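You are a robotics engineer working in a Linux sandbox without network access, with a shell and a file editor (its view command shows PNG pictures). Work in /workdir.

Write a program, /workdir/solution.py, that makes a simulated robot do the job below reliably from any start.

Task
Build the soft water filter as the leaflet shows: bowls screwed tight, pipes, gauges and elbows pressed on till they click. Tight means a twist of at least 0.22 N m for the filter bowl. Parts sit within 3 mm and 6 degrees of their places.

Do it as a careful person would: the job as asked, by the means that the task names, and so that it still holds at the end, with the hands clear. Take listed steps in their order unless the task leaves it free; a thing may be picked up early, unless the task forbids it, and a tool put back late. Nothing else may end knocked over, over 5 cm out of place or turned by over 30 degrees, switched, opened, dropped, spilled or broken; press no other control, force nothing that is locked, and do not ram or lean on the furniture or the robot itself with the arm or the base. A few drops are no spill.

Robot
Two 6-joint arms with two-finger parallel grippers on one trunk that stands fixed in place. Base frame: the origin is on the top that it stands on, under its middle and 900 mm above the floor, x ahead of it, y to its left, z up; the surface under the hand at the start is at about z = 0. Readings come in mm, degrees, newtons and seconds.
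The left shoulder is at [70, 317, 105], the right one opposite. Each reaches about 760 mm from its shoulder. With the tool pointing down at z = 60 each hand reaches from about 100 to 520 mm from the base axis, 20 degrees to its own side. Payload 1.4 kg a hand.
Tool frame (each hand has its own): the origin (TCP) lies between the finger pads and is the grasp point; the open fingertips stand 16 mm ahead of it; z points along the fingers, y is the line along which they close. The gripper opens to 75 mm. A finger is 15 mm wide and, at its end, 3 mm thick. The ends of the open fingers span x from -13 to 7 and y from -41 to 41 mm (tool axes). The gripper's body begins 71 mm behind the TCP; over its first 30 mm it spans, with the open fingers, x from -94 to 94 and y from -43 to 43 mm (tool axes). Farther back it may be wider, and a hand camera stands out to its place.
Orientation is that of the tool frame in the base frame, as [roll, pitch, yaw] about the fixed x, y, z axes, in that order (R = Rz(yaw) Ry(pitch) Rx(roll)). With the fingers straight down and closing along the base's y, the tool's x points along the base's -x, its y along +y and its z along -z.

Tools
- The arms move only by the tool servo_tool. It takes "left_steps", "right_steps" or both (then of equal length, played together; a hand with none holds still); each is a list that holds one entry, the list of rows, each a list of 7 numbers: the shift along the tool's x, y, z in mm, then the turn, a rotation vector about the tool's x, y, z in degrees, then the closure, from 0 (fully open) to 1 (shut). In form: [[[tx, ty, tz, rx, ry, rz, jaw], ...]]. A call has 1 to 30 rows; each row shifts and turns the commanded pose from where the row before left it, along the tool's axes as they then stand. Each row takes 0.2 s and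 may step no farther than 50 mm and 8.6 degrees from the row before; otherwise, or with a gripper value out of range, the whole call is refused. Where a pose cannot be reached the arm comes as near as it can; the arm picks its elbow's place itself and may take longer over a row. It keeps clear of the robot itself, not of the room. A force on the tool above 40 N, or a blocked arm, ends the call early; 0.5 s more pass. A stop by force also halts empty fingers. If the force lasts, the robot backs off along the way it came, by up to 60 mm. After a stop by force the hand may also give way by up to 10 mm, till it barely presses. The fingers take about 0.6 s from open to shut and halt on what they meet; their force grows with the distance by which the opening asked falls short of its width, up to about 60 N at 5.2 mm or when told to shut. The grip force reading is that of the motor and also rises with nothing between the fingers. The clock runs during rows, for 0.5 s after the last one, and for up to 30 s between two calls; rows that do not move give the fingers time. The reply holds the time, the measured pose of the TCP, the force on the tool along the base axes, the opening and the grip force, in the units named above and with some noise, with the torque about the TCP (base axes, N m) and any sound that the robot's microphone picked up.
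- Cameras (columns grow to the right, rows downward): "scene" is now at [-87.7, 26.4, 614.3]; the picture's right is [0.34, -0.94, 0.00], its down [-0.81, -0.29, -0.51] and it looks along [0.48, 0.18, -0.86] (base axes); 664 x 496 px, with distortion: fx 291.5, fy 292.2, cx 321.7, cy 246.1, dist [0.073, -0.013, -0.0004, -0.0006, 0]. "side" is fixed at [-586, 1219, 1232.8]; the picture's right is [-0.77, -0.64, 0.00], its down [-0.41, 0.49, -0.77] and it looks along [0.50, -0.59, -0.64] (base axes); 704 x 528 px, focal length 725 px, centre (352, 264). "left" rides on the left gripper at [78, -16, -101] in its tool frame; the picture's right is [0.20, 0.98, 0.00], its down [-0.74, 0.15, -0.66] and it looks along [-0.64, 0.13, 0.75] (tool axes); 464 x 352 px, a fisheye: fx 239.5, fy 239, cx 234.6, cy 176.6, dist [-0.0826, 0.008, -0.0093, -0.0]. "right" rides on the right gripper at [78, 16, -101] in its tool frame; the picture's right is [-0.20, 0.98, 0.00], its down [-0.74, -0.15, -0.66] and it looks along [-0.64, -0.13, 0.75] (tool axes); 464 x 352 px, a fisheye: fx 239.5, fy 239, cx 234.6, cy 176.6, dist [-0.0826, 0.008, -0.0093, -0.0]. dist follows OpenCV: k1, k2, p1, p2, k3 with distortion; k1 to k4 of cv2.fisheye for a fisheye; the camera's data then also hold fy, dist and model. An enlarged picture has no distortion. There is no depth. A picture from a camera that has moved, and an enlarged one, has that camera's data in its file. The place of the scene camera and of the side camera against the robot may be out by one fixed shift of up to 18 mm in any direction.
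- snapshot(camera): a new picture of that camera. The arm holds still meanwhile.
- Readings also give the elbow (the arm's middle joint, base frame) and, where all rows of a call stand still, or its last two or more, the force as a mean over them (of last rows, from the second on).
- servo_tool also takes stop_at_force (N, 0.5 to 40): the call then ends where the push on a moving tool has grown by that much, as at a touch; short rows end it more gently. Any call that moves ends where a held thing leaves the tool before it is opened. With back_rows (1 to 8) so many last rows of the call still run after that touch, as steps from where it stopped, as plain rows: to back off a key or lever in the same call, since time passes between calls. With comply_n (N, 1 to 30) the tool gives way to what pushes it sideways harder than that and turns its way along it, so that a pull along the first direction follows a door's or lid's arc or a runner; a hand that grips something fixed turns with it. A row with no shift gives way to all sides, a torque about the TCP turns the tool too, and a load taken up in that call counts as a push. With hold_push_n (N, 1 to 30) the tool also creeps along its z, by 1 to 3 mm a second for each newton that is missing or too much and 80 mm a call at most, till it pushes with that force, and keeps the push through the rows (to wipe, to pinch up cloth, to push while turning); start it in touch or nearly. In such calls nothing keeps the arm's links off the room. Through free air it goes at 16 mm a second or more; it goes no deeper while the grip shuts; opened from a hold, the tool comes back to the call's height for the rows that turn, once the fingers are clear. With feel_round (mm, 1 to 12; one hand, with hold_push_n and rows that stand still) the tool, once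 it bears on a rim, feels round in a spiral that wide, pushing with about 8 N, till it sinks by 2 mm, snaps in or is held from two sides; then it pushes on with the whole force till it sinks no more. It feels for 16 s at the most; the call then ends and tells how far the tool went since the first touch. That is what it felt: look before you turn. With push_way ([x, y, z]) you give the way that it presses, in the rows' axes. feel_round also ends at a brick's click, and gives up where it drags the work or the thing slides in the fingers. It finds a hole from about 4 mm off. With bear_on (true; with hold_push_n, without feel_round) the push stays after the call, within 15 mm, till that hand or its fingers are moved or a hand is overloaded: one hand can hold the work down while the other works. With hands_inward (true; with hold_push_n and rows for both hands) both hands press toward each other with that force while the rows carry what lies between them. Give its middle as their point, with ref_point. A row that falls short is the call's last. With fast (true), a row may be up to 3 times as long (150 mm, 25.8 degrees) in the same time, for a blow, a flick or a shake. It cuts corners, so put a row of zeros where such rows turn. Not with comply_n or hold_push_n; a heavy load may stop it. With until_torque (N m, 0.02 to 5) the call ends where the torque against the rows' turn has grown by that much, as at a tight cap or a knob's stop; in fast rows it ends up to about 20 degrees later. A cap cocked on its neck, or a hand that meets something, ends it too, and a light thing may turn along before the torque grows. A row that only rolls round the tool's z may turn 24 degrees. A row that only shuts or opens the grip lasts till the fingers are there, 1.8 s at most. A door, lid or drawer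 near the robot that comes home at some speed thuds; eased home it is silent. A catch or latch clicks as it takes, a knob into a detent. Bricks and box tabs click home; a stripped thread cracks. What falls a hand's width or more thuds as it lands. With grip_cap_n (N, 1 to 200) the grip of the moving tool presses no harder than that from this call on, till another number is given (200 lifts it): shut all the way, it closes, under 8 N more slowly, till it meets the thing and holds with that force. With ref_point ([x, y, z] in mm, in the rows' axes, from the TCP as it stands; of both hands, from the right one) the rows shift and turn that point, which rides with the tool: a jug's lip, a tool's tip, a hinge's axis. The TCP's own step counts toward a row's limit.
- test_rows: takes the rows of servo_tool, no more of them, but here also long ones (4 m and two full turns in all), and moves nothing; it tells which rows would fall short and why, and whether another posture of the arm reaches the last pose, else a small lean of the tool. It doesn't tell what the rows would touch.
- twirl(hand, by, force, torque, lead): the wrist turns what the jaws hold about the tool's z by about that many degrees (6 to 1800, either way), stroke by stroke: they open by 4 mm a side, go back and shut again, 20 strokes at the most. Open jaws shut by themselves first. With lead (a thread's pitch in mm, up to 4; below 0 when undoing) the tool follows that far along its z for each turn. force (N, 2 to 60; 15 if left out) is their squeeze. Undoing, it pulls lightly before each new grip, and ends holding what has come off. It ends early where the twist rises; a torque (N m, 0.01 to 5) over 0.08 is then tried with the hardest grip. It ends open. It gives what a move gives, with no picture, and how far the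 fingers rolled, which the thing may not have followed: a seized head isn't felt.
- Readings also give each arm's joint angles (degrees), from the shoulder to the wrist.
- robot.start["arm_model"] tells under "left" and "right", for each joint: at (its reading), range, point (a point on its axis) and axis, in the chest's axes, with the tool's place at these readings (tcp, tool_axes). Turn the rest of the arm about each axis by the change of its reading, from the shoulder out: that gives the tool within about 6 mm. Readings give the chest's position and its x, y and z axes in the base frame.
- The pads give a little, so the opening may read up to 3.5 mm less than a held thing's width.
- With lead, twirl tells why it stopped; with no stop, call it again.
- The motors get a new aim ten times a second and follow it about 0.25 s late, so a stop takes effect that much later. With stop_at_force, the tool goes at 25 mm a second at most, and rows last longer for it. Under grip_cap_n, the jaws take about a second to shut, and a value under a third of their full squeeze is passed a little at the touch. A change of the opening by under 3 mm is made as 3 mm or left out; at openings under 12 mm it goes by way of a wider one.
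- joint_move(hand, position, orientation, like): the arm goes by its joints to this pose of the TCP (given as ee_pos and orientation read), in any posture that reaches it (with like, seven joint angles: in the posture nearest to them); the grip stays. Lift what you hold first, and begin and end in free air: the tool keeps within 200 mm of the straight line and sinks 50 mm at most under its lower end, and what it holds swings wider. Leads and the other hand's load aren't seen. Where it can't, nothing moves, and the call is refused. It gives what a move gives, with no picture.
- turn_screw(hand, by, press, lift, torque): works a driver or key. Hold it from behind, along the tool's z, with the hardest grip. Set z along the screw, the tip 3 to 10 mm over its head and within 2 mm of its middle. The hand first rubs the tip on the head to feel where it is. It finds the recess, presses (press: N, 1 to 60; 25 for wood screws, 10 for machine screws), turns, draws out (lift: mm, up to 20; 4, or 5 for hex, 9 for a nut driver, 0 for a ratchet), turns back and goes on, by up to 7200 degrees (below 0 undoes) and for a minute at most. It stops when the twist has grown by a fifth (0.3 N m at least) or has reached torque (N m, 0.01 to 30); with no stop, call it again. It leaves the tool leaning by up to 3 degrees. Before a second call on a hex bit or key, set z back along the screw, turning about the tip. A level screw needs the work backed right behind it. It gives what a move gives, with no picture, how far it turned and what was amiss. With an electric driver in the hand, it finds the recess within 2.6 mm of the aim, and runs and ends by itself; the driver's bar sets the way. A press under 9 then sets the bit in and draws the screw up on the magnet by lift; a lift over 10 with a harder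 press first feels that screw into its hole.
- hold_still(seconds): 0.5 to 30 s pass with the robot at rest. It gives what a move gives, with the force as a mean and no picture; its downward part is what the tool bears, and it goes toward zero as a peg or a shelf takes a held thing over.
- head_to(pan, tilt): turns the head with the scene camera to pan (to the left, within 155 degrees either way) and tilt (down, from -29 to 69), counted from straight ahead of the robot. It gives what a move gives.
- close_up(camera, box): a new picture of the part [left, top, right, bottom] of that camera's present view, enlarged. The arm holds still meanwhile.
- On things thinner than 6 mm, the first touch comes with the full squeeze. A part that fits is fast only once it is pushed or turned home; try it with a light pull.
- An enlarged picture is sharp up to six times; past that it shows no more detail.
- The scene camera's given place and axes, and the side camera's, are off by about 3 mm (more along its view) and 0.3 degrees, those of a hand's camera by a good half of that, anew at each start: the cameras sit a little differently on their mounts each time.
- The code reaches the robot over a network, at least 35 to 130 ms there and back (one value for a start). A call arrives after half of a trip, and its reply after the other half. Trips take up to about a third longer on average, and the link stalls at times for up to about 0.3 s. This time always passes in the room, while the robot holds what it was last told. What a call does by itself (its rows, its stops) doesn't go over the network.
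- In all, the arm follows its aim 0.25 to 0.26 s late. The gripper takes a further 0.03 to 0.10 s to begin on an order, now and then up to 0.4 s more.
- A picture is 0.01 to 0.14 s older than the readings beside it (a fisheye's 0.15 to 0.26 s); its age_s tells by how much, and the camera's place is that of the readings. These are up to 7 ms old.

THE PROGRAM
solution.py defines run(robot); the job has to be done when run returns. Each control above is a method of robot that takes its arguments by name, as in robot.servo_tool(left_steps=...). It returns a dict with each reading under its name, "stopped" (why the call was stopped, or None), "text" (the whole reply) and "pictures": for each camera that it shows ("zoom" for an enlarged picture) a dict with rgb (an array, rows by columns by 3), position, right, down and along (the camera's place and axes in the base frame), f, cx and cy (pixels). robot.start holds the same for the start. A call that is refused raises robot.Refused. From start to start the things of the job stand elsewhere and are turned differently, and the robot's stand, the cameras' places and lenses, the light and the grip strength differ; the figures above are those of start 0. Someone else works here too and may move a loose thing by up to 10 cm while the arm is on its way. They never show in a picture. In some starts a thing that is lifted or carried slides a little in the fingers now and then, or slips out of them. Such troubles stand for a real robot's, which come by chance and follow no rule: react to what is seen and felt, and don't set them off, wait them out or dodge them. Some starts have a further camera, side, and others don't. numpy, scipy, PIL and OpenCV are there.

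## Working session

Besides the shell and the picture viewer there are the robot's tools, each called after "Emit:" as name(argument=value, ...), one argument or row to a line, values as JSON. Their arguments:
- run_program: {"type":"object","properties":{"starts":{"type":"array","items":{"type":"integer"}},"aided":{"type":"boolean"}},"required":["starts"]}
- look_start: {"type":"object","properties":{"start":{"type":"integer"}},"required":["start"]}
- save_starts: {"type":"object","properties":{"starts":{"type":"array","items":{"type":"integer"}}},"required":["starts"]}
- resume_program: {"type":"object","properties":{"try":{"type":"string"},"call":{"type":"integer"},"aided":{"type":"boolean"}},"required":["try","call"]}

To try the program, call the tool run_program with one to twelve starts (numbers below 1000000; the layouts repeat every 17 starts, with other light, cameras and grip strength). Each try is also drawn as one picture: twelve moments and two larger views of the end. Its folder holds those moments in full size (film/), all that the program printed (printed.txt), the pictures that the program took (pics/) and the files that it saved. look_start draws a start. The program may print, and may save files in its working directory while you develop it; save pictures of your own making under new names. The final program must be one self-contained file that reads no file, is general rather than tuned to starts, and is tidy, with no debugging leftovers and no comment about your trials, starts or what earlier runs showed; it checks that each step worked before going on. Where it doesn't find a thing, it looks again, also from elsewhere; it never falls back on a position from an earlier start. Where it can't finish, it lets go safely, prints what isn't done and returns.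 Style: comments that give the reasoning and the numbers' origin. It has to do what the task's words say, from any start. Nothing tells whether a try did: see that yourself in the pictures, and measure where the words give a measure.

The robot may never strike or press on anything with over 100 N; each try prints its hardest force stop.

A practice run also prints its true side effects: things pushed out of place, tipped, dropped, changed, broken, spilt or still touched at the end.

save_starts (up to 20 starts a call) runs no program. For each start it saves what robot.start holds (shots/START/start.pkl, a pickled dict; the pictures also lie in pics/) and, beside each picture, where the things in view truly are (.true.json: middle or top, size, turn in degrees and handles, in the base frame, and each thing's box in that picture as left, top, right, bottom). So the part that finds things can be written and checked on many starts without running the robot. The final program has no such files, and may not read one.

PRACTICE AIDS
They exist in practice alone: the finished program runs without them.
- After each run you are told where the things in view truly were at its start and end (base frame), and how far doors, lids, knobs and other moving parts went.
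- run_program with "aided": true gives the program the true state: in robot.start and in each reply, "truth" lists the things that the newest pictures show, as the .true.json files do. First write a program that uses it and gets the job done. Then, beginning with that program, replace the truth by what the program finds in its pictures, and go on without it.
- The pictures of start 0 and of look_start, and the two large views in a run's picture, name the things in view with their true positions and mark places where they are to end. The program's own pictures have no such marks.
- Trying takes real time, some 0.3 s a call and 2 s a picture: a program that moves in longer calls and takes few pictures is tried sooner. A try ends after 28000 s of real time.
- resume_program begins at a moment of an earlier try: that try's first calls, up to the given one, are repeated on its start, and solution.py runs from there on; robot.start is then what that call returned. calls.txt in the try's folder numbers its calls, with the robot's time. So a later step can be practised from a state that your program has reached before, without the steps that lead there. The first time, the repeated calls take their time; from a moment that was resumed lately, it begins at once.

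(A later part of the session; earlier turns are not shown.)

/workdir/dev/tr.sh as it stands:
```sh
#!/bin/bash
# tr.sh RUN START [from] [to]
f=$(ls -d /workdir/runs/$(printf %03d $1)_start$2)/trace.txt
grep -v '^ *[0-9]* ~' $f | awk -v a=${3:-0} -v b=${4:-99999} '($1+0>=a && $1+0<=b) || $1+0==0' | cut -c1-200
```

View /workdir/start0/pics/000_scene.png

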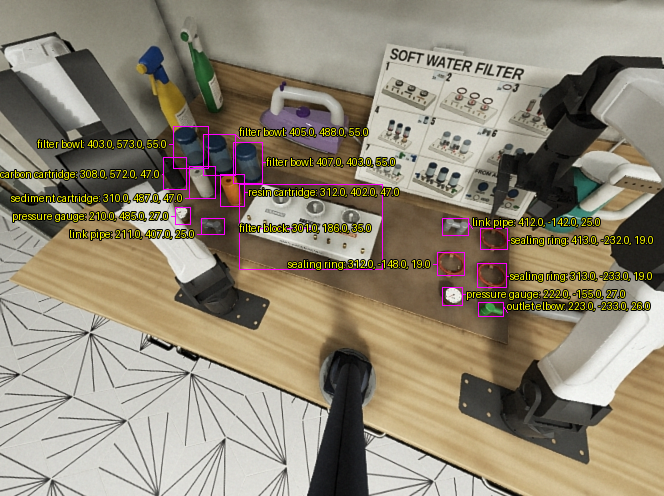

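View /workdir/start0/pics/000_side.png

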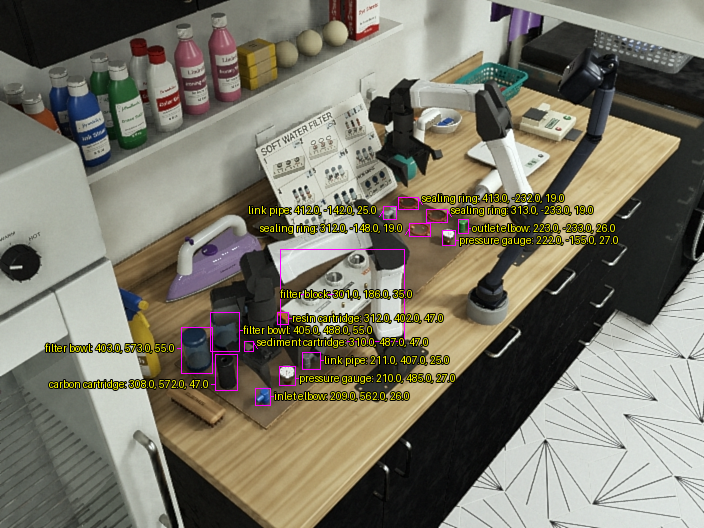

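```bash
cd /workdir && ls runs/023_start24 runs/023_start24/film; for s in 24 25 26 27 28 29 30 31 32 33; do echo == $s; cat runs/023_start$s/printed.txt | cut -c1-160; done; dev/tr.sh 23 24 0 260
```

```text
runs/023_start24:
calls.txt
ck_carbon_bowl.pkl
ck_carbon_cartridge.pkl
ck_carbon_sealing_ring.pkl
ck_first_link_pipe.pkl
ck_inlet_elbow.pkl
ck_inlet_gauge.pkl
ck_outlet_elbow.pkl
ck_outlet_gauge.pkl
ck_resin_bowl.pkl
ck_resin_cartridge.pkl
ck_resin_sealing_ring.pkl
ck_second_link_pipe.pkl
ck_sediment_bowl.pkl
ck_sediment_cartridge.pkl
ck_sediment_sealing_ring.pkl
film
film.png
fits.pkl
log.pkl
pics
printed.txt
solution.py
trace.txt

runs/023_start24/film:
00_0s.png
01_37s.png
02_85s.png
03_210s.png
04_313s.png
05_452s.png
06_628s.png
07_882s.png
08_1146s.png
09_1416s.png
10_1661s.png
11_1865s.png
== 24
first link pipe: the left arm was stopped: out of reach
The filter is built.
cpu 283
== 25
sediment sealing ring: the ring is beside its seat
sediment sealing ring: the ring cannot be pressed down
sediment sealing ring: the ring cannot be pressed down
sediment sealing ring: the ring cannot be pressed down
Not done: sediment sealing ring, carbon sealing ring, resin sealing ring, resin cartridge, carbon cartridge, sediment cartridge, resin bowl, carbon bowl, sedime
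cpu 85
== 26
carbon sealing ring: the carbon sealing ring does not sit as it should
carbon sealing ring: the carbon sealing ring does not sit as it should
sediment bowl: the left hand does not get to its place
sediment bowl: the left hand does not get to its place
The filter is built.
cpu 332
== 27
The filter is built.
cpu 295
== 28
carbon sealing ring: the carbon sealing ring does not sit as it should
carbon sealing ring: the ring cannot be pressed down
carbon sealing ring: the ring cannot be pressed down
carbon sealing ring: the ring cannot be pressed down
Not done: carbon sealing ring, resin sealing ring, resin cartridge, carbon cartridge, sediment cartridge, resin bowl, carbon bowl, sediment bowl, first link pip
cpu 118
== 29
carbon sealing ring: the carbon sealing ring does not sit as it should
carbon sealing ring: the carbon sealing ring does not sit as it should
carbon sealing ring: the fingers have missed
carbon sealing ring: no hand can take the ring to its place
Not done: carbon sealing ring, resin sealing ring, resin cartridge, carbon cartridge, sediment cartridge, resin bowl, carbon bowl, sediment bowl, first link pip
cpu 167
== 30
carbon sealing ring: the carbon sealing ring does not sit as it should
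resin sealing ring: the fingers have missed
resin sealing ring: no hand can take the ring to its place
resin sealing ring: no hand can take the ring to its place
resin sealing ring: no hand can take the ring to its place
Not done: resin sealing ring, resin cartridge, carbon cartridge, sediment cartridge, resin bowl, carbon bowl, sediment bowl, first link pipe, second link pipe, 
cpu 212
== 31
The filter is built.
cpu 272
== 32
carbon sealing ring: the carbon sealing ring does not sit as it should
inlet elbow: the left arm was stopped: out of reach
inlet elbow: the left arm was stopped: out of reach
inlet elbow: the left arm was stopped: out of reach
inlet elbow: the left arm was stopped: out of reach
Not done: inlet elbow, outlet elbow
cpu 318
== 33
first link pipe: the left arm was stopped: out of reach
first link pipe: the left arm was stopped: out of reach
first link pipe: the left hand does not get to its place
first link pipe: the left hand does not get to its place
Not done: first link pipe, second link pipe, inlet gauge, outlet gauge, inlet elbow, outlet elbow
cpu 258
   9    found resin cartridge [313.9 415.   18.9] 0.87
   9    found link pipe [ 393.4 -133.1   19.6] 0.87
   9    found sediment cartridge [314.2 498.6  19.4] 0.85
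   9    found link pipe [212.7 422.5  19.3] 0.82
   9    found bowl [406.5 411.1  20.3] 0.79
   9    found outlet elbow [ 201.4 -209.8   19.7] 0.78
   9    found ring [ 391.1 -223.1   27.2] 0.75
   9    found ring [ 291.3 -221.3   26.9] 0.73
   9    found bowl [408.6 495.9  20.3] 0.66
   9    found carbon cartridge [315.1 582.9  19.7] 0.66
   9    found gauge [ 202.7 -139.6   20. ] 0.64
   9    found ring [ 299.3 -139.5   17.4] 0.58
  10    rack [ 391.4 -223.1   27. ] [ 391.6 -223.3   26.7] 177 0.30 0.10
  11    rack [ 291.2 -221.3   27. ] [ 291.4 -221.4   26.7] 177 0.71 0.13
  12    rack [ 296.1 -137.8   21.6] [ 292.8 -136.5   26.7] 0 0.74 0.10
  16    mount [-1.4  0.4  0.3] s0.93 c0.55 v1.00 q0.63 n63
  16    block right [  6.1 -26.2 -10.4  -1.6   2.1   0.9] s0.97 c0.87 v0.90 q0.88 n413
  18    block right [ 1.3 -0.2 -0.7 -0.1 -0.1 -0.1] s0.95 c0.86 v0.85 q0.85 n379
  20    block right [ 0.2  0.5  0.4 -0.  -0.  -0. ] s0.95 c0.86 v0.79 q0.86 n346
  22    block right [-1.1  2.9 -1.1  0.1  0.1  0. ] s0.92 c0.86 v0.80 q0.83 n333
  27    mount [-2.3  1.4  0.1] s1.00 c0.96 v1.00 q0.97 n68
  27    block left [  1.   -9.2 -12.6   1.2   1.4  -1.4] s0.97 c0.86 v1.00 q0.88 n484
  29    block left [ 0.7 -0.7  0.4 -0.  -0.  -0. ] s0.98 c0.88 v0.97 q0.89 n473
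  31    block left [ 0.9  0.1  0.7 -0.2 -0.1  0. ] s0.97 c0.88 v0.83 q0.89 n401
  33    block left [ 1.3  0.4  0.7 -0.1 -0.2  0.4] s0.96 c0.87 v0.95 q0.87 n433
  37    found gauge [213.6 499.8  20. ] 0.53
  39    found inlet elbow [211.9 572.6  19.5] 0.78
  39    found bowl [407.7 583.4  20.1] 0.53
  39    checkpoint sediment sealing ring 39
  39  SEAT sediment sealing ring left [ 292.8 -136.5   26.7] pitch 22 yaw -45.0 29.0 cost 0.16 1.6 2.8
  43    block left [0. 0. 0. 0. 0. 0.] s0.00 c0.00 v0.00 q0.00 n0
  44    inspect ring [ 0.  -1.9  5.1 -0.7 -0.3 -0. ] [ 292.8 -138.4   31.8] s0.98 c0.88 v0.89 q0.90 n112
  46    inspect ring [ 0.  -0.1 -0.1 -0.2  0.1  0. ] [ 292.9 -137.    26.6] s0.99 c0.87 v0.88 q0.90 n112
  49    gripped 2.7 19.0
  50    held ring [ 1.6 -0.6  1.3 -6.3 -2.5  1.1] [  1.3 -26.4  14.9] s0.99 c0.86 v0.77 q0.89 n98
  53    block left [-0.5  1.3 -0.6  0.2  0.2  0.2] s0.96 c0.85 v0.41 q0.71 n213
  54    held ring [ 0.3  0.9 -2.3  5.  -2.2 -1.6] [  1.3 -26.2  17.3] s1.00 c0.96 v0.77 q0.97 n99
  54    offset [-1.2 -1.3 11.1]
  56    block left [ 0.1 -0.3 -0.1  0.   0.   0. ] s0.92 c0.83 v0.41 q0.67 n205
  57    held ring [-0.2 -0.1  0.3  0.1  0.1 -0.2] [  1.4 -26.2  17. ] s1.00 c0.92 v0.77 q0.95 n99
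  57    offset [ 0.   0.3 -0. ]
  58    lowered [-1.2  0.3  1. ]
  61    block left [-0.4  0.6  0.1  0.1  0.   0.1] s0.96 c0.89 v0.42 q0.74 n219
  62    review [ 0.9 -0.4 -0.1] 0.86 -0.00 s0.94 c0.79 v0.38 q0.61 n46
  63    checkpoint carbon sealing ring 63
  63  SEAT carbon sealing ring right [ 291.4 -221.4   26.7] pitch 30 yaw 15.0 59.0 cost 0.52 1.6 2.7
  67    block right [-0.7 -1.5 -2.1 -0.7  0.4 -0.1] s0.78 c0.72 v0.06 q0.07 n18
  68    inspect ring [-2.2  0.7 -2.2 -0.6  0.4 -0. ] [ 289.2 -220.7   24.5] s0.96 c0.99 v0.97 q0.96 n119
  70    inspect ring [ 0.2  0.8 -0.3 -0.4  0.1  0. ] [ 291.4 -220.1   26.3] s0.97 c0.88 v0.91 q0.89 n112
  73    gripped 2.9 11.9
  74    held ring [ 0.4 -0.6  0.4  3.3  0.5 -1.5] [ 4.7 26.2 16. ] s0.97 c0.85 v0.81 q0.87 n101
  77    block right [-2.2  1.4 -1.7 -0.1  0.2  0. ] s0.91 c0.89 v0.66 q0.84 n331
  78    held ring [ 0.3  0.  -1.1 -1.  -1.6  0.8] [ 5.1 26.2 17.1] s0.96 c0.97 v0.82 q0.94 n101
  78    offset [ 2.7 -1.4 15. ]
  84    block right [ 1.6 -0.9  0.3  0.   0.  -0.3] s0.88 c0.89 v0.69 q0.81 n319
  85    held ring [ 0.1  0.  -0.2 -0.3 -0.3  0.1] [ 5.1 26.1 17.4] s0.99 c0.86 v0.82 q0.89 n104
  85    offset [-2.7  0.8 -1.1]
  91    block right [ 0.8 -0.4 -0.8 -0.1  0.  -0. ] s0.89 c0.90 v0.68 q0.83 n322
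  92    held ring [-0.1 -0.2 -0.1 -0.4 -0.3  0.3] [ 5.3 26.1 17.4] s0.97 c0.89 v0.82 q0.90 n102
  92    offset [-1.8  0.2  3.2]
  98    block right [-0.2  0.5  0.1  0.1  0.  -0.1] s0.88 c0.88 v0.69 q0.80 n319
  99    held ring [ 0.1  0.1 -0.3 -0.2 -0.3  0.1] [ 5.4 26.1 17.6] s0.99 c0.88 v0.82 q0.91 n104
  99    offset [-0.4 -0.9 -0.8]
 100    lowered [ 0.2 -0.3 -2.3]
 103    block right [ 0.7 -0.3 -0.8 -0.1  0.  -0.1] s0.94 c0.91 v0.67 q0.88 n341
 104    review [ 0.8 -0.2 -0.3] 0.60 -0.00 s1.00 c0.90 v0.38 q0.71 n49
 105    checkpoint resin sealing ring 105
 105  SEAT resin sealing ring right [ 391.6 -223.3   26.7] pitch 30 yaw 15.0 44.0 cost 0.52 1.7 3.1
 108    block right [0. 0. 0. 0. 0. 0.] s0.00 c0.00 v0.00 q0.00 n0
 109    inspect ring [-0.8 -0.4 -0.5 -0.4  0.2 -0. ] [ 390.8 -223.6   26.2] s0.98 c0.93 v0.95 q0.93 n119
 111    inspect ring [-0.2  0.7 -0.2 -0.4  0.1  0. ] [ 391.  -222.7   26.4] s0.99 c0.88 v0.88 q0.91 n112
 113    gripped 3.8 18.0
 114    held ring [ 0.2  0.5  0.6 -1.8 -0.4  1. ] [  2.1 -25.9  12.5] s0.94 c0.80 v0.67 q0.81 n81
 117    block right [-2.4  1.5 -0.2  0.1  0.2  0.2] s0.88 c0.86 v0.93 q0.80 n361
 118    held ring [ 0.2  0.1 -0.2 -0.1 -0.4  0.2] [  2.  -26.1  12.7] s1.00 c0.98 v0.67 q0.99 n86
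 118    offset [ 3.3 -3.  12.2]
 124    block right [-0.1  0.3  0.2  0.  -0.   0. ] s0.90 c0.86 v0.95 q0.81 n368
 125    held ring [ 0.   0.   0.1 -0.1 -0.1  0.1] [  1.9 -26.1  12.7] s1.00 c0.95 v0.67 q0.96 n86
 125    offset [ 0.  -1.1  0.3]
 127    block right [ 0.  -0.1 -0.2  0.  -0.  -0. ] s0.90 c0.87 v0.95 q0.81 n369
 128    held ring [-0.1 -0.1  0.1 -0.   0.  -0. ] [  1.9 -26.   12.6] s1.00 c0.95 v0.67 q0.96 n86
 128    offset [-1.2 -0.6  0.3]
 130    block right [ 0.7 -0.3 -0.1 -0.  -0.  -0. ] s0.90 c0.87 v0.95 q0.82 n369
 131    held ring [-0.  -0.   0.1 -0.   0.  -0. ] [  1.9 -26.   12.5] s1.00 c0.94 v0.67 q0.96 n86
 131    offset [-0.7 -0.   0.6]
 132    lowered [-0.3  0.6  1. ]
 135    block right [-1.2  0.7  0.4  0.1  0.   0.1] s0.94 c0.90 v0.94 q0.87 n386
 136    review [-0.2  1.5 -0.4] 0.83 -0.00 s0.82 c0.95 v0.45 q0.71 n47
 137    checkpoint resin cartridge 137
 137  SEAT resin cartridge left [313.9 415.   18.9] pitch 15 yaw 28.9 -31.0 cost 0.01 0.00 0.00
 142    block left [-0.6 -0.5 -0.2  0.1  0.1 -0.2] s0.98 c0.91 v0.09 q0.16 n40
 143    inspect resin cartridge [-0.6 -0.9  1.   0.7 -0.5 -0. ] [313.3 414.2  19.9] s0.93 c0.95 v1.00 q0.89 n89
 145    inspect resin cartridge [ 0.6 -0.3 -0.5  1.1 -1.1 -0. ] [313.3 413.3  18.6] s0.92 c0.87 v1.00 q0.83 n88
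 147    gripped 36.8 58.8
 148    slid? resin cartridge [ 0.8  0.9  0.4  2.3 -2.  -0.3] s0.89 c0.67 v0.79 q0.69 n68 0.79
 148    held resin cartridge [ 0.8  0.9  0.4  2.3 -2.  -0.3] [14.   0.7 61.3] s0.89 c0.67 v0.79 q0.69 n68
 151    block left [-0.4 -0.7  0.4 -0.1  0.  -0.1] s0.97 c0.92 v0.47 q0.86 n227
 152    held resin cartridge [-2.5  0.6  0.7  0.3  1.6  0.1] [16.3 -0.  60.1] s0.95 c0.79 v0.79 q0.81 n72
 152    offset [-2.9  2.5 12.2]
 158    block left [ 0.4  0.3  0.1  0.  -0.  -0. ] s0.94 c0.90 v0.44 q0.78 n207
 159    held resin cartridge [-0.1 -0.1 -0.2  0.1  0.9 -0. ] [16.4 -0.1 60.3] s0.97 c0.79 v0.77 q0.83 n72
 159    offset [-0.5 -0.3 -1.3]
 160    entered 22 12.9 [1.6, -1.4, -1.0]
 161    lowered 0 [-0.2  0.1  0.3] [0.6, -0.6, 3.0]
 164    block left [-0.   0.1  0.1 -0.1 -0.   0. ] s0.96 c0.91 v0.42 q0.75 n199
 165    review [-0.1  0.5 -0.2] 0.14 -0.00 s0.97 c0.99 v0.68 q0.97 n63
 166    checkpoint carbon cartridge 166
 166  SEAT carbon cartridge left [315.1 582.9  19.7] pitch 8 yaw -1.0 -16.0 cost 0.03 0.44 0.00
 169    block left [0. 0. 0. 0. 0. 0.] s0.00 c0.00 v0.02 q0.00 n0
 170    inspect carbon cartridge [-0.5  0.4 -0.8  0.1  0.  -0. ] [314.6 583.3  19. ] s0.96 c0.97 v1.00 q0.94 n92
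 172    inspect carbon cartridge [-0.4  0.2 -0.   0.1  0.1  0. ] [314.4 583.4  19.5] s0.99 c0.94 v1.00 q0.95 n95
 178    gripped 37.0 59.4
 179    held carbon cartridge [ 0.  -0.  -0.3  0.3  0.   0. ] [ 9.5  0.3 63.8] s0.96 c0.93 v0.79 q0.91 n73
 182    block left [-0.2 -0.3 -0.   0.   0.  -0.1] s0.98 c0.88 v0.84 q0.90 n408
 183    slid? carbon cartridge [ 0.  -0.  -0.1 -0.   0.   0. ] s0.88 c0.98 v0.77 q0.86 n65 0.88
 183    held carbon cartridge [ 0.  -0.  -0.1 -0.   0.  -0. ] [ 9.5  0.3 63.9] s0.88 c0.98 v0.77 q0.87 n65
 183    offset [-0.2  0.1  6.1]
 187    block left [-0.1 -0.1 -0.   0.   0.  -0.1] s0.97 c0.89 v0.83 q0.89 n399
 188    slid? carbon cartridge [-10.6   0.1   1.9  -0.4  10.1   7.8] s0.47 c0.68 v0.79 q0.37 n36 0.85
 188    held carbon cartridge [ 0.   0.  -0.   0.1  0.   0. ] [ 9.5  0.3 63.9] s0.85 c0.96 v0.78 q0.83 n64
 188    offset [ 0.5  0.5 -0.5]
 189    entered 22 13.1 [2.5, -1.0, 0.2]
 190    lowered 0 [ 0.2 -0.9 -0.2] [1.1, 0.4, 3.1]
 193    block left [-0.2 -0.1 -0.1  0.   0.1  0. ] s0.97 c0.88 v0.79 q0.89 n382
 194    review [ 0.3 -0.5 -0.2] 0.05 -0.00 s0.91 c0.99 v0.68 q0.90 n59
 195    checkpoint sediment cartridge 195
 195  SEAT sediment cartridge left [314.2 498.6  19.4] pitch 15 yaw 44.0 -1.0 cost 0.01 0.00 0.00
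 198    block left [0. 0. 0. 0. 0. 0.] s0.00 c0.00 v0.00 q0.00 n0
 199    inspect sediment cartridge [-1.8 -0.4  0.2  0.2  0.2  0. ] [312.5 498.2  19.6] s0.97 c0.94 v1.00 q0.93 n93
 201    inspect sediment cartridge [-0.  0. -0. -0.  0.  0.] [312.7 498.2  19.5] s0.98 c0.95 v1.00 q0.94 n94
 203    gripped 36.3 59.2
 204    held sediment cartridge [ 0.8 -0.2 -0.3 -0.   0.   0.1] [15.5  0.2 62.3] s0.94 c0.76 v0.71 q0.78 n64
 207    block left [ 0.  -0.8 -0.3 -0.1  0.1 -0.1] s0.98 c0.90 v0.40 q0.72 n192
 208    held sediment cartridge [ 0. -0. -0.  0.  0.  0.] [15.5  0.2 62.4] s0.99 c0.76 v0.71 q0.82 n67
 208    offset [-0.2  2.  10.4]
 212    block left [0.  0.7 0.2 0.1 0.  0.1] s0.98 c0.89 v0.42 q0.75 n202
 213    held sediment cartridge [-0.   0.   0.1  0.   0.   0. ] [15.5  0.2 62.3] s0.96 c0.74 v0.70 q0.78 n64
 213    offset [-0.  -0.7 -0.9]
 214    entered 22 21.6 [-1.4, -0.3, 7.3]
 216    block left [ 0.  -0.  -0.2  0.   0.1 -0. ] s0.97 c0.90 v0.42 q0.76 n202
 217    held sediment cartridge [-0. -0.  0. -0. -0.  0.] [15.5  0.2 62.3] s0.94 c0.77 v0.71 q0.79 n64
 217    offset [-0.2 -0.4 -1.7]
 218    entered 22 21.9 [0.2, -0.3, 7.4]
 220    block left [0.  0.2 0.  0.  0.  0.1] s0.99 c0.87 v0.42 q0.75 n203
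 221    held sediment cartridge [ 0.  -0.  -0.  -0.  -0.1 -0. ] [15.5  0.2 62.4] s0.93 c0.75 v0.70 q0.76 n62
 221    offset [ 1.8 -0.4  0.6]
 227    block left [ 0.1 -0.3 -0.  -0.   0.  -0. ] s0.97 c0.91 v0.40 q0.73 n195
 228    held sediment cartridge [-0. -0.  0. -0.  0.  0.] [15.5  0.2 62.3] s0.94 c0.77 v0.70 q0.79 n63
 228    offset [ 0.6 -0.2  0.4]
 232    entered 22 21.9 [-0.3, 0.0, 7.1]
 234    block left [-0.1  0.2 -0.  -0.   0.1  0.1] s0.97 c0.89 v0.42 q0.76 n204
 235    held sediment cartridge [ 0. -0. -0.  0. -0.  0.] [15.5  0.2 62.3] s0.97 c0.76 v0.70 q0.81 n65
 235    offset [-0.1 -0.1  0.8]
 238    entered 22 15.3 [0.2, 0.4, 0.5]
 239    lowered 0 [0.3 0.1 1.1] [0.1, 1.1, 0.7]
 242    block left [-0.2  0.5 -0.3  0.   0.1  0.1] s0.98 c0.89 v0.41 q0.73 n196
 243    review [0.3 0.1 0.5] 0.24 -0.00 s0.97 c0.99 v0.68 q0.96 n63
 244    checkpoint resin bowl 244
 244  SEAT resin bowl left [408.6 495.9  20.3] pitch 22 yaw 88.9 -46.0 cost 0.16 0.43 0.14
 247    block left [0. 0. 0. 0. 0. 0.] s0.00 c0.00 v0.00 q0.00 n0
 248    inspect bowl [-1.   1.6 -0.7  0.4  0.5  0. ] [407.6 497.5  19.6] s0.73 c0.80 v0.86 q0.63 n92
 250    inspect bowl [ 0.8 -1.3 -0.3 -0.   0.  -0. ] [408.9 496.   19.9] s0.83 c0.75 v0.82 q0.69 n99
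 252    gripped 54.2 58.9
 253    slid? bowl [0.5 0.  0.1 0.4 0.1 0.2] s0.62 c0.77 v0.85 q0.52 n77 0.62
 253    held bowl [ 0.5 -0.   0.1  0.3  0.1  0.1] [30.4  0.4 80.4] s0.62 c0.77 v0.85 q0.52 n77
 257    block left [-0.  -1.  -0.1 -0.1 -0.  -0.2] s0.99 c0.87 v0.20 q0.35 n96
 258    slid? bowl [-1.   0.2  0.2 -0.1  0.7  0.7] s0.77 c0.82 v0.85 q0.67 n95 0.77
 258    held bowl [-0.9  0.2  0.2 -0.1  0.6  0. ] [31.  -0.  79.9] s0.77 c0.83 v0.85 q0.68 n96
 258    offset [-2.3  3.   7.7]
```

```bash
cd /workdir && grep -h '!' runs/023_start*/trace.txt | cut -c6-260 | sed 's/[0-9.]\+/N/g' | sort | uniq -c | sort -rn | head -20; grep -h 'reach' runs/023_start{24,32,33}/trace.txt | cut -c1-400 | head -12; dev/tr.sh 23 24 260 1200 | grep -v ' block \| slid?' | head -150
```

```text
     28     ! servo_tool None ['heard: snap']
      4     ! servo_tool None ['left hand out of reach, approached as far as the arm can: row N (row N: joint N at its end (N is at the shoulder); short by N mm and N degrees)']
      3     ! servo_tool None ["left hand out of reach, approached as far as the arm can: row N (row N: the arm would meet the robot's body; short by N mm and N degrees)"]
 824     ! servo_tool None ["left hand out of reach, approached as far as the arm can: row 7 (row 7: the arm would meet the robot's body; short by 27.0 mm and 1.0 degrees)"]
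 824  # first link pipe: the left arm was stopped: out of reach
1144     ! servo_tool None ['left hand out of reach, approached as far as the arm can: row 1 (row 1: joint 6 at its end (1 is at the shoulder); short by 4.0 mm and 1.0 degrees)']
1144  # inlet elbow: the left arm was stopped: out of reach
1151     ! servo_tool None ['left hand out of reach, approached as far as the arm can: row 1 (row 1: joint 6 at its end (1 is at the shoulder); short by 5.0 mm and 1.0 degrees)']
1151  # inlet elbow: the left arm was stopped: out of reach
1157     ! servo_tool None ['left hand out of reach, approached as far as the arm can: row 1 (row 1: joint 6 at its end (1 is at the shoulder); short by 6.0 mm and 1.0 degrees)']
1157  # inlet elbow: the left arm was stopped: out of reach
1163     ! servo_tool None ['left hand out of reach, approached as far as the arm can: row 1 (row 1: joint 6 at its end (1 is at the shoulder); short by 5.0 mm and 1.0 degrees)']
1163  # inlet elbow: the left arm was stopped: out of reach
 811     ! servo_tool None ["left hand out of reach, approached as far as the arm can: row 6 (row 6: the arm would meet the robot's body; short by 28.0 mm and 1.0 degrees)"]
 811  # first link pipe: the left arm was stopped: out of reach
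 264    held bowl [ 0.  0. -0.  0. -0. -0.] [31.1  0.  79.9] s0.83 c0.82 v0.85 q0.73 n103
 264    offset [-0.8 -0.2 -0.3]
 265    entered 70.0 61.8 [1.0, -0.4, -0.1]
 266    lowered 10.7 [-0.2 -0.6  9.4] [-0.2, -1.0, 0.3]
 268    held bowl [-0.8  0.7  0.1  0.5  0.5  0. ] [32.  -0.1 79.5] s0.80 c0.69 v0.86 q0.63 n100
 268    offset [-0.7  0.4 -1.2]
 272    held bowl [ 0.1  0.1 -0.1  0.1  0.  -0. ] [32.   0.1 79.6] s0.82 c0.70 v0.86 q0.65 n103
 272    offset [-0.3  0.1 -0.6]
 284    review [0.1 0.7 7.8] 0.55 -0.00 s0.82 c0.68 v1.00 q0.63 n119
 292    gripped 53.3 59.0
 307    review [0.2 0.4 6.8] 0.52 -0.00 s0.77 c0.53 v1.00 q0.52 n111
 313    gripped 54.0 58.6
 328    review [0.1 0.3 5.4] 0.61 -0.01 s0.85 c0.48 v1.00 q0.55 n123
 335    gripped 53.8 59.1
 350    review [0.4 0.6 4.6] 0.50 -0.01 s0.76 c0.54 v1.00 q0.51 n109
 355    gripped 52.7 58.3
 370    askew? [0.  0.4 3.4] 0.63 s0.76 c0.50 v1.00 q0.49 n109 0.73
 370    review [0.1 0.4 3.4] 0.64 -0.00 s0.73 c0.50 v1.00 q0.47 n105
 376    gripped 53.8 58.5
 391    review [0.  0.5 2.3] 0.68 0.00 s0.75 c0.53 v1.00 q0.50 n108
 399    gripped 54.0 59.0
 414    review [0.3 0.5 1.4] 0.45 -0.00 s0.79 c0.49 v1.00 q0.51 n114
 419    gripped 52.9 58.8
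 421    twist 26 0.25 0.07 -1.7 52.9
 422    twist 25 0.30 0.07 -1.7 52.9
 423    twist 24 0.35 0.07 -1.7 52.9
 424    twist 23 0.41 0.07 -1.6 52.9
 428    review [ 0.2 -0.3  0.2] 0.38 0.02 s0.75 c0.75 v1.00 q0.62 n108
 429    checkpoint carbon bowl 429
 429  SEAT carbon bowl left [406.5 411.1  20.3] pitch 22 yaw -0.99 -31.0 cost 0.16 0.51 0.13
 433    inspect bowl [ 0.9  0.6 -0.1  0.2  0.   0. ] [407.4 411.7  20.2] s0.73 c0.90 v1.00 q0.68 n106
 435    inspect bowl [-0.2  0.2  0.1 -0.   0.2  0. ] [407.2 411.8  20.3] s0.79 c0.87 v1.00 q0.72 n115
 440    gripped 54.2 59.0
 441    held bowl [ 0.2 -0.8 -0.3 -0.3  0.2  0. ] [29.5 -0.4 80.9] s0.80 c0.87 v0.85 q0.73 n99
 445    held bowl [ 0.   0.1 -0.   0.1  0.  -0. ] [29.6 -0.3 81. ] s0.82 c0.90 v0.85 q0.77 n102
 445    offset [-2.7  0.5  9.1]
 451    held bowl [ 0.  0.  0.  0. -0. -0.] [29.5 -0.3 80.9] s0.80 c0.90 v0.85 q0.74 n99
 451    offset [ 0.4 -0.2  0.5]
 452    entered 70.0 63.1 [0.4, -0.2, -0.8]
 453    lowered 10.7 [-0.1  0.1  9.9] [0.8, 0.5, 0.5]
 455    held bowl [ 0.4  0.1 -0.1  0.1 -0.3 -0. ] [29.3  0.  81.1] s0.82 c0.81 v0.85 q0.71 n102
 455    offset [ 0.1  0.3 -1. ]
 467    askew? [0.1 0.8 8. ] 0.43 s0.77 c0.64 v1.00 q0.58 n113 0.74
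 467    review [-0.   0.6  7.8] 0.41 -0.00 s0.74 c0.64 v1.00 q0.56 n108
 473    gripped 53.8 58.7
 488    review [-0.1  0.6  6.6] 0.56 -0.00 s0.76 c0.64 v1.00 q0.57 n110
 494    gripped 54.0 59.1
 509    review [0.2 0.6 5.6] 0.42 -0.01 s0.81 c0.64 v1.00 q0.60 n116
 518    gripped 52.9 58.6
 533    review [0.2 0.5 4.2] 0.48 -0.01 s0.79 c0.62 v1.00 q0.58 n114
 540    gripped 53.5 59.1
 555    askew? [0.6 0.6 3.1] 0.56 s0.76 c0.57 v1.00 q0.53 n110 0.66
 555    review [0.6 0.6 3.1] 0.56 -0.01 s0.76 c0.57 v1.00 q0.53 n110
 561    gripped 54.2 59.1
 576    review [0.2 0.7 2.3] 0.55 -0.00 s0.79 c0.61 v1.00 q0.57 n114
 581    gripped 53.5 59.3
 596    review [0.3 0.6 1.1] 0.51 -0.00 s0.75 c0.62 v1.00 q0.55 n108
 603    gripped 52.7 58.8
 605    twist 26 0.24 0.07 0.30 52.7
 606    twist 25 0.30 0.07 0.26 52.7
 607    twist 24 0.43 0.07 0.12 52.7
 611    review [ 0.1 -0.2  0.1] 0.79 0.02 s0.80 c0.76 v1.00 q0.66 n116
 612    checkpoint sediment bowl 612
 612  SEAT sediment bowl left [407.7 583.4  20.1] pitch 30 yaw 44.0 -1.0 cost 0.52 0.53 0.15
 616    inspect bowl [ 1.9 -0.8  0.5 -0.4  0.4 -0. ] [409.5 582.6  20.6] s0.85 c0.81 v1.00 q0.74 n125
 619    inspect bowl [ 1.  -2.  -0.5 -0.2  0.2 -0.1] [410.5 580.9  19.8] s0.81 c0.76 v1.00 q0.67 n119
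 623    gripped 52.5 59.2
 624    held bowl [ 0.7 -0.   0.1 -0.3 -0.2  0. ] [40.6 -0.2 76.6] s0.88 c0.74 v0.81 q0.72 n105
 628    held bowl [ 0.4  0.6 -0.2  0.7 -0.5 -0.1] [40.3  0.4 76.9] s0.77 c0.82 v0.81 q0.68 n92
 628    offset [-5.   0.3  8.8]
 633    held bowl [ 0.1 -0.   0.   0.  -0.3 -0. ] [40.2  0.3 76.9] s0.81 c0.83 v0.81 q0.71 n96
 633    offset [-0.9  0.3  0. ]
 636    held bowl [ 0.   0.   0.   0.1 -0.1 -0. ] [40.2  0.4 76.9] s0.83 c0.82 v0.81 q0.73 n99
 636    offset [-0.2 -0.1 -1.1]
 637    entered 70.0 62.5 [0.5, -0.8, 0.5]
 638    lowered 10.7 [ 1.3 -0.7 10.3] [1.2, 1.4, -0.9]
 640    held bowl [-0.3 -0.7  0.1 -0.8  0.7  0. ] [40.4 -0.3 76.6] s0.81 c0.75 v0.81 q0.67 n96
 640    offset [ 0.1 -1.1  0.2]
 647    held bowl [ 1.3  0.2 -0.2  0.  -0.7 -0. ] [39.3 -0.1 77.5] s0.85 c0.75 v0.80 q0.71 n100
 647    offset [1.8 0.  0.2]
 654    held bowl [-0.   0.4  0.   0.4 -0.1 -0. ] [39.4  0.3 77.4] s0.85 c0.77 v0.80 q0.72 n100
 654    offset [-2.   0.5 -0.4]
 661    held bowl [ 0.5 -0.3 -0.  -0.3 -0.3  0. ] [39.   0.  77.7] s0.81 c0.77 v0.80 q0.68 n95
 661    offset [-0.9  0.   0.1]
 673    askew? [-0.1  0.5  7.4] 0.36 s0.75 c0.77 v1.00 q0.63 n110 0.74
 673    review [-0.1  0.5  7.4] 0.45 -0.00 s0.74 c0.77 v1.00 q0.62 n108
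 679    gripped 54.0 59.1
 694    review [0.1 0.7 7.1] 0.37 -0.00 s0.77 c0.73 v1.00 q0.63 n111
 701    gripped 52.7 59.0
 716    review [0.2 0.8 5.8] 0.44 -0.00 s0.82 c0.74 v1.00 q0.67 n118
 721    gripped 53.5 58.5
 736    review [0.  0.6 4.8] 0.41 0.01 s0.80 c0.70 v1.00 q0.63 n115
 741    gripped 54.2 59.0
 756    review [-0.   0.7  3.9] 0.39 0.01 s0.85 c0.70 v1.00 q0.67 n122
 761    gripped 53.3 58.9
 776    askew? [0.2 0.9 2.7] 0.37 s0.77 c0.73 v1.00 q0.62 n111 0.74
 776    review [0.1 0.9 2.7] 0.38 0.01 s0.74 c0.72 v1.00 q0.60 n107
 781    gripped 53.1 58.5
 796    review [0.2 0.7 1.5] 0.38 0.01 s0.76 c0.70 v1.00 q0.60 n109
 801    gripped 54.0 58.8
 803    twist 26 0.16 0.07 -0.55 54.0
 804    twist 25 0.22 0.07 -0.67 54.0
 805    twist 24 0.31 0.07 -0.71 54.0
 806    twist 23 0.40 0.07 -0.75 54.0
 807    twist 22 0.44 0.07 -0.71 54.0
 811    review [-0.3  0.   0.5] 0.31 0.00 s0.80 c0.78 v1.00 q0.68 n115
 812    checkpoint first link pipe 812
 812  SEAT first link pipe left [212.7 422.5  19.3] pitch 22 yaw -1.00 -1.0 cost 0.16 0.19 1.7
 816    inspect link pipe [-0.3 -0.5  0.2  0.2 -0.  -0.1] [212.5 421.9  19.5] s0.99 c0.89 v1.00 q0.91 n176
 819    inspect link pipe [ 0.2  0.6 -0.2  0.  -0.3  0. ] [212.7 422.5  19.2] s0.99 c0.84 v1.00 q0.88 n177
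 821    gripped 48.9 58.5
 822    held link pipe [ 0.3 -0.5  0.1 -0.1 -0.1  0. ] [ 8.1  0.  26.1] s0.96 c0.82 v0.77 q0.84 n134
 824     ! servo_tool None ["left hand out of reach, approached as far as the arm can: row 7 (row 7: the arm would meet the robot's body; short by 27.0 mm and 1.0 degrees)"]
 824  # first link pipe: the left arm was stopped: out of reach
 828    held link pipe [-0.2 -0.1  0.  -0.1  0.3 -0.1] [ 8.3 -0.1 25.9] s0.99 c0.89 v0.77 q0.91 n137
 828    offset [-1.7 -0.6  9.2]
 835    held link pipe [ 0.4  0.1 -0.3  0.1  0.2 -0.1] [ 8.   0.  26.3] s0.98 c0.88 v0.77 q0.90 n136
 835    offset [-0.6 -0.2 -0.7]
 836    entered 13.6 13.2 [-1.3, -0.4, 8.1]
 839    held link pipe [ 0.   0.  -0.1  0.   0.1  0.2] [ 8.   0.  26.4] s0.97 c0.90 v0.77 q0.90 n135
 839    offset [ 1.4 -1.  -1.7]
 846    held link pipe [ 0. -0. -0. -0.  0. -0.] [ 8.   0.  26.4] s1.00 c0.90 v0.77 q0.93 n139
 846    offset [ 0.2 -0.7  0.1]
 847    entered 13.6 6.0 [-0.2, 0.6, 0.9]
 848    lowered 0 [ 0.1 -0.5  0.9] [0.3, 1.4, 1.0]
 849    pressed 8 [-0.5 -0.5  0.4] [1.7, 0.7, 7.3] 48.9
 850    pressed 12 [-0.9 -0.  -1. ] [-0.9, 1.8, 11.5] 48.9
 851    pressed 16 [-1.1 -0.1 -0.8] [0.8, -0.8, 14.7] 48.9
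 852    pressed 20 [-1.9  0.7 -2.3] [0.7, -0.7, 17.0] 48.9
 853    pressed 24 [-3.1  0.7 -2.5] [1.2, 0.8, 17.7] 48.9
 854     ! servo_tool None ['heard: snap']
 854    pressed 28 [-3.9  2.1 -4.7] [1.8, -1.3, 20.2] 48.9
 859    review [-0.6  0.3  0.1] 1.6 0.52 s0.93 c0.89 v1.00 q0.85 n165
 860    checkpoint second link pipe 860
 860  SEAT second link pipe right [ 393.4 -133.1   19.6] pitch 30 yaw -0.84 -1.0 cost 0.52 0.23 1.6
 865    inspect link pipe [-0.4  0.9 -0.2 -0.4 -0.2 -0.1] [ 393.  -132.2   19.4] s0.96 c0.79 v1.00 q0.82 n171
 867    inspect link pipe [ 0.1 -0.2 -0.3 -0.4 -0.3 -0.1] [ 393.2 -132.3   19.2] s0.97 c0.77 v1.00 q0.81 n174
 869    gripped 48.9 59.1
 870    held link pipe [ 0.1 -0.4 -0.2 -0.5  0.4 -0.3] [10.8 -0.3 24.9] s0.96 c0.76 v0.78 q0.80 n136
 875    held link pipe [-0.4  0.1  0.1  0.1  0.1  0.1] [11.1 -0.3 24.6] s0.98 c0.86 v0.79 q0.88 n139
 875    offset [ 0.5 -1.4 10.6]
 880    held link pipe [ 0.1 -0.   0.   0.1 -0.1  0.2] [11.  -0.3 24.6] s0.98 c0.84 v0.78 q0.87 n138
 880    offset [ 0.6 -0.4 -1.2]
 881    entered 13.6 3.4 [0.6, 2.7, 1.1]
 882    lowered 0 [0.5 0.9 1.4] [0.2, 2.2, 3.2]
 883    pressed 8 [ 1.  -0.2 -0.4] [-0.7, 0.3, 8.8] 48.9
 884    pressed 12 [-0.3  0.  -1.1] [0.9, -0.6, 13.0] 48.9
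 885    pressed 16 [-0.4 -0.2 -1.7] [-0.8, -0.5, 14.1] 48.9
 886    pressed 20 [-0.4 -0.7 -2.2] [0.3, -0.1, 17.0] 48.9
 887     ! servo_tool None ['heard: snap']
```

```bash
cd /workdir && cat runs/02[0-3]_start*/trace.txt | grep ' block ' | awk '{s=$(NF-4); v=$(NF-2); n=$NF; sub("s","",s); sub("v","",v); sub("n","",n); if (s<0.75 && s>0) print s,v,n}' | sort -n | head -40; grep -h "not where" -B4 -A8 runs/020_start2[23]/trace.txt | grep -v '~' | cut -c1-170
```

```text
0.00 0.00 0
0.00 0.00 0
0.00 0.00 0
0.00 0.00 0
0.00 0.00 0
0.00 0.00 0
0.00 0.00 0
0.00 0.00 0
0.00 0.00 0
0.00 0.00 0
0.00 0.00 0
0.00 0.00 0
0.00 0.00 0
0.00 0.00 0
0.00 0.00 0
0.00 0.00 0
0.00 0.00 0
0.00 0.00 0
0.00 0.00 0
0.00 0.00 0
0.00 0.00 0
0.00 0.00 0
0.00 0.00 0
0.00 0.00 0
0.00 0.00 0
0.00 0.00 0
0.00 0.00 0
0.00 0.00 0
0.00 0.00 0
0.00 0.00 0
0.00 0.00 0
0.00 0.00 0
0.00 0.00 0
0.00 0.00 0
0.00 0.00 0
0.00 0.00 0
0.00 0.00 0
0.00 0.00 0
0.00 0.00 0
0.00 0.00 0
 630  SEAT sediment bowl left [426.5 592.    8.9] pitch 30 yaw 30.0 15.0 cost 0.52 0.52 0.17
 633    block left [0. 0. 0. 0. 0. 0.] s0.00 c0.00 v0.00 q0.00 n0
 634    inspect bowl [ 8.5 -2.   1.4  0.3  0.1 -0. ] [435.  590.   10.2] s0.21 c0.14 v1.00 q0.08 n30
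 634  # sediment bowl: the bowl is not where it was
 640    found bowl [432.1 492.1   9.7] 0.79
 640  SEAT sediment bowl left [432.1 492.1   9.7] pitch 15 yaw 90.0 -0.03 cost 0.01 0.51 0.23
 643    block left [0. 0. 0. 0. 0. 0.] s0.00 c0.00 v0.00 q0.00 n0
--
 720  SEAT sediment bowl left [445.5 576.5  12.8] pitch 30 yaw 29.7 -0.31 cost 0.52 0.53 0.26
 723    block left [0. 0. 0. 0. 0. 0.] s0.00 c0.00 v0.00 q0.00 n0
 724    inspect bowl [-1.9  6.   0.6  0.1 -0.1  0. ] [443.6 582.6  13.4] s0.22 c0.23 v1.00 q0.10 n32
 724  # sediment bowl: the bowl is not where it was
 732    found bowl [366.2 556.5  12.9] 0.62
 732  SEAT sediment bowl left [366.2 556.5  12.9] pitch 15 yaw 14.8 -0.31 cost 0.01 0.13 0.37
```

```bash
cd /workdir && cat runs/02[0-3]_start*/trace.txt | grep ' block ' | grep -v 'n0$' | awk '{s=$(NF-4); v=$(NF-2); n=$NF; sub("s","",s); sub("v","",v); sub("n","",n); if (s+0<0.78) print s,v,n}' | sort -n | head -40;  cat runs/02[0-3]_start*/trace.txt | grep -B3 ' offset ' | grep ' block ' | awk '{print $NF}' | sed 's/n//' | sort -n | head -5; grep -h 'slid?' runs/02[0-3]_start*/trace.txt | awk '{s=$(NF-5); sub("s","",s); if (s+0>$NF+0.15) print}' | cut -c1-150
```

```text
0.35 0.82 132
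0.64 0.39 128
27
32
37
37
37
 222    slid? carbon cartridge [ -4.   -0.2 -18.1   0.2   5.5   2.1] s0.70 c0.86 v0.80 q0.63 n54 0.41
 229    slid? carbon cartridge [ 4.8 -0.2  1.  -0.4 -6.4  0.1] s0.86 c0.92 v0.82 q0.81 n68 0.62
 775    slid? bowl [  1.8  -0.7 -15.2  -0.3  -1.    0.4] s0.81 c0.82 v0.89 q0.71 n105 0.57
1070    slid? gauge [ 0.4  0.5 -7.5  1.7 -1.5 -0.1] s0.98 c0.84 v0.81 q0.87 n124 0.33
```

```bash
cd /workdir && grep -n 's0.35 .* v0.82\|s0.64 .* v0.39' runs/02[0-3]_start*/trace.txt | cut -c1-200; for f in runs/02[0-3]_start*/trace.txt; do grep -v '~' $f | grep -B3 ' offset ' | grep ' block ' | awk -v f=$f '{n=$NF; sub("n","",n); if (n+0<70) print f, $0}'; done | cut -c1-170 | head -30
```

```text
runs/023_start32/trace.txt:199: 195    block left [-5.3  3.1 -0.9  0.1  0.7 -0.3] s0.64 c0.93 v0.39 q0.47 n128
runs/023_start33/trace.txt:69:  16    block right [ 9.1 13.4 36.6  7.  -3.7 -0.5] s0.35 c0.19 v0.82 q0.15 n132
runs/020_start20/trace.txt  737    block left [-1.1 -0.4  0.7 -0.  -0.  -0. ] s0.97 c0.93 v0.08 q0.15 n39
runs/020_start20/trace.txt  744    block left [-0.9  0.9  0.4  0.  -0.   0.2] s0.97 c0.91 v0.08 q0.14 n37
runs/020_start20/trace.txt  753    block left [-0.9  0.7  0.5 -0.  -0.   0.2] s0.93 c0.91 v0.08 q0.14 n37
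runs/020_start20/trace.txt  762    block left [-0.8 -0.6  0.7 -0.1 -0.  -0.1] s0.97 c0.90 v0.08 q0.15 n39
runs/020_start20/trace.txt  771    block left [-1.  -0.6  0.7 -0.1 -0.  -0. ] s0.95 c0.92 v0.08 q0.14 n38
runs/020_start23/trace.txt  297    block left [ 0.1  0.8  0.6 -0.  -0.   0.1] s1.00 c0.91 v0.13 q0.25 n65
runs/023_start24/trace.txt  627    block left [-0.5 -0.3  0.5 -0.1 -0.1  0. ] s0.97 c0.86 v0.08 q0.13 n37
runs/023_start24/trace.txt  632    block left [-0.8  0.4  1.  -0.  -0.1  0.2] s0.95 c0.86 v0.08 q0.14 n39
runs/023_start24/trace.txt  635    block left [-0.6  0.4  0.8 -0.1 -0.1  0.2] s1.00 c0.84 v0.08 q0.15 n41
runs/023_start24/trace.txt  989    block left [ 0.4 -0.1 -0.8 -0.1  0.  -0.1] s1.00 c0.58 v0.12 q0.17 n65
runs/023_start24/trace.txt  996    block left [-0.   0.   0.1 -0.  -0.1  0.1] s1.00 c0.47 v0.10 q0.12 n52
runs/023_start24/trace.txt 1028    block right [-0.4  0.3 -0.3  0.   0.1  0.1] s1.00 c0.79 v0.13 q0.23 n59
runs/023_start24/trace.txt 1032    block right [ 0.  -0.2 -0.  -0.  -0.   0.1] s0.96 c0.60 v0.13 q0.18 n54
runs/023_start26/trace.txt 1103    block left [ 0.3 -0.4 -0.5 -0.1  0.  -0.1] s1.00 c0.57 v0.12 q0.17 n67
runs/023_start26/trace.txt 1106    block left [ 0.3 -0.2 -0.1  0.  -0.  -0.1] s1.00 c0.46 v0.11 q0.13 n58
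runs/023_start26/trace.txt 1139    block right [-0.   0.1  0.1  0.1 -0.   0.1] s0.98 c0.75 v0.13 q0.22 n58
runs/023_start26/trace.txt 1143    block right [ 0.1  0.   0.   0.  -0.   0. ] s0.98 c0.70 v0.14 q0.21 n59
runs/023_start26/trace.txt 1146    block right [ 0.4  0.1  0.1  0.  -0.  -0. ] s1.00 c0.76 v0.13 q0.22 n58
runs/023_start27/trace.txt  972    block left [ 0.6 -0.3 -0.4 -0.1 -0.1 -0.1] s1.00 c0.67 v0.11 q0.17 n60
runs/023_start27/trace.txt  975    block left [ 0.4  0.2  0.1 -0.  -0.1 -0. ] s1.00 c0.59 v0.10 q0.14 n52
runs/023_start27/trace.txt 1008    block right [ 0.5 -0.  -0.3  0.1 -0.   0. ] s1.00 c0.88 v0.13 q0.24 n57
runs/023_start27/trace.txt 1011    block right [-0.   0.2  0.3  0.1 -0.  -0. ] s0.98 c0.94 v0.13 q0.25 n58
runs/023_start27/trace.txt 1015    block right [ 0.6 -0.1 -0.7  0.   0.   0. ] s0.98 c0.91 v0.13 q0.23 n55
runs/023_start27/trace.txt 1022    block right [-0.4  0.5  0.1 -0.   0.   0.1] s0.98 c0.86 v0.13 q0.22 n54
runs/023_start27/trace.txt 1027    block right [ 0.   0.  -0.2 -0.   0.   0. ] s0.98 c0.92 v0.13 q0.25 n58
runs/023_start27/trace.txt 1032    block right [ 0.8 -0.  -0.5  0.   0.  -0. ] s1.00 c0.94 v0.15 q0.29 n66
runs/023_start27/trace.txt 1039    block right [-0.6  0.   0.4  0.  -0.   0.1] s0.98 c0.80 v0.13 q0.22 n56
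runs/023_start27/trace.txt 1044    block right [-0.   0.6 -0.1  0.   0.   0. ] s1.00 c0.89 v0.13 q0.25 n59
runs/023_start27/trace.txt 1053    block right [ 1.5 -0.6 -0.1  0.1 -0.1 -0.1] s0.96 c0.75 v0.13 q0.20 n54
runs/023_start27/trace.txt 1057    block right [ 0.5 -0.1 -0.4  0.  -0.  -0.1] s0.95 c0.86 v0.13 q0.23 n56
```

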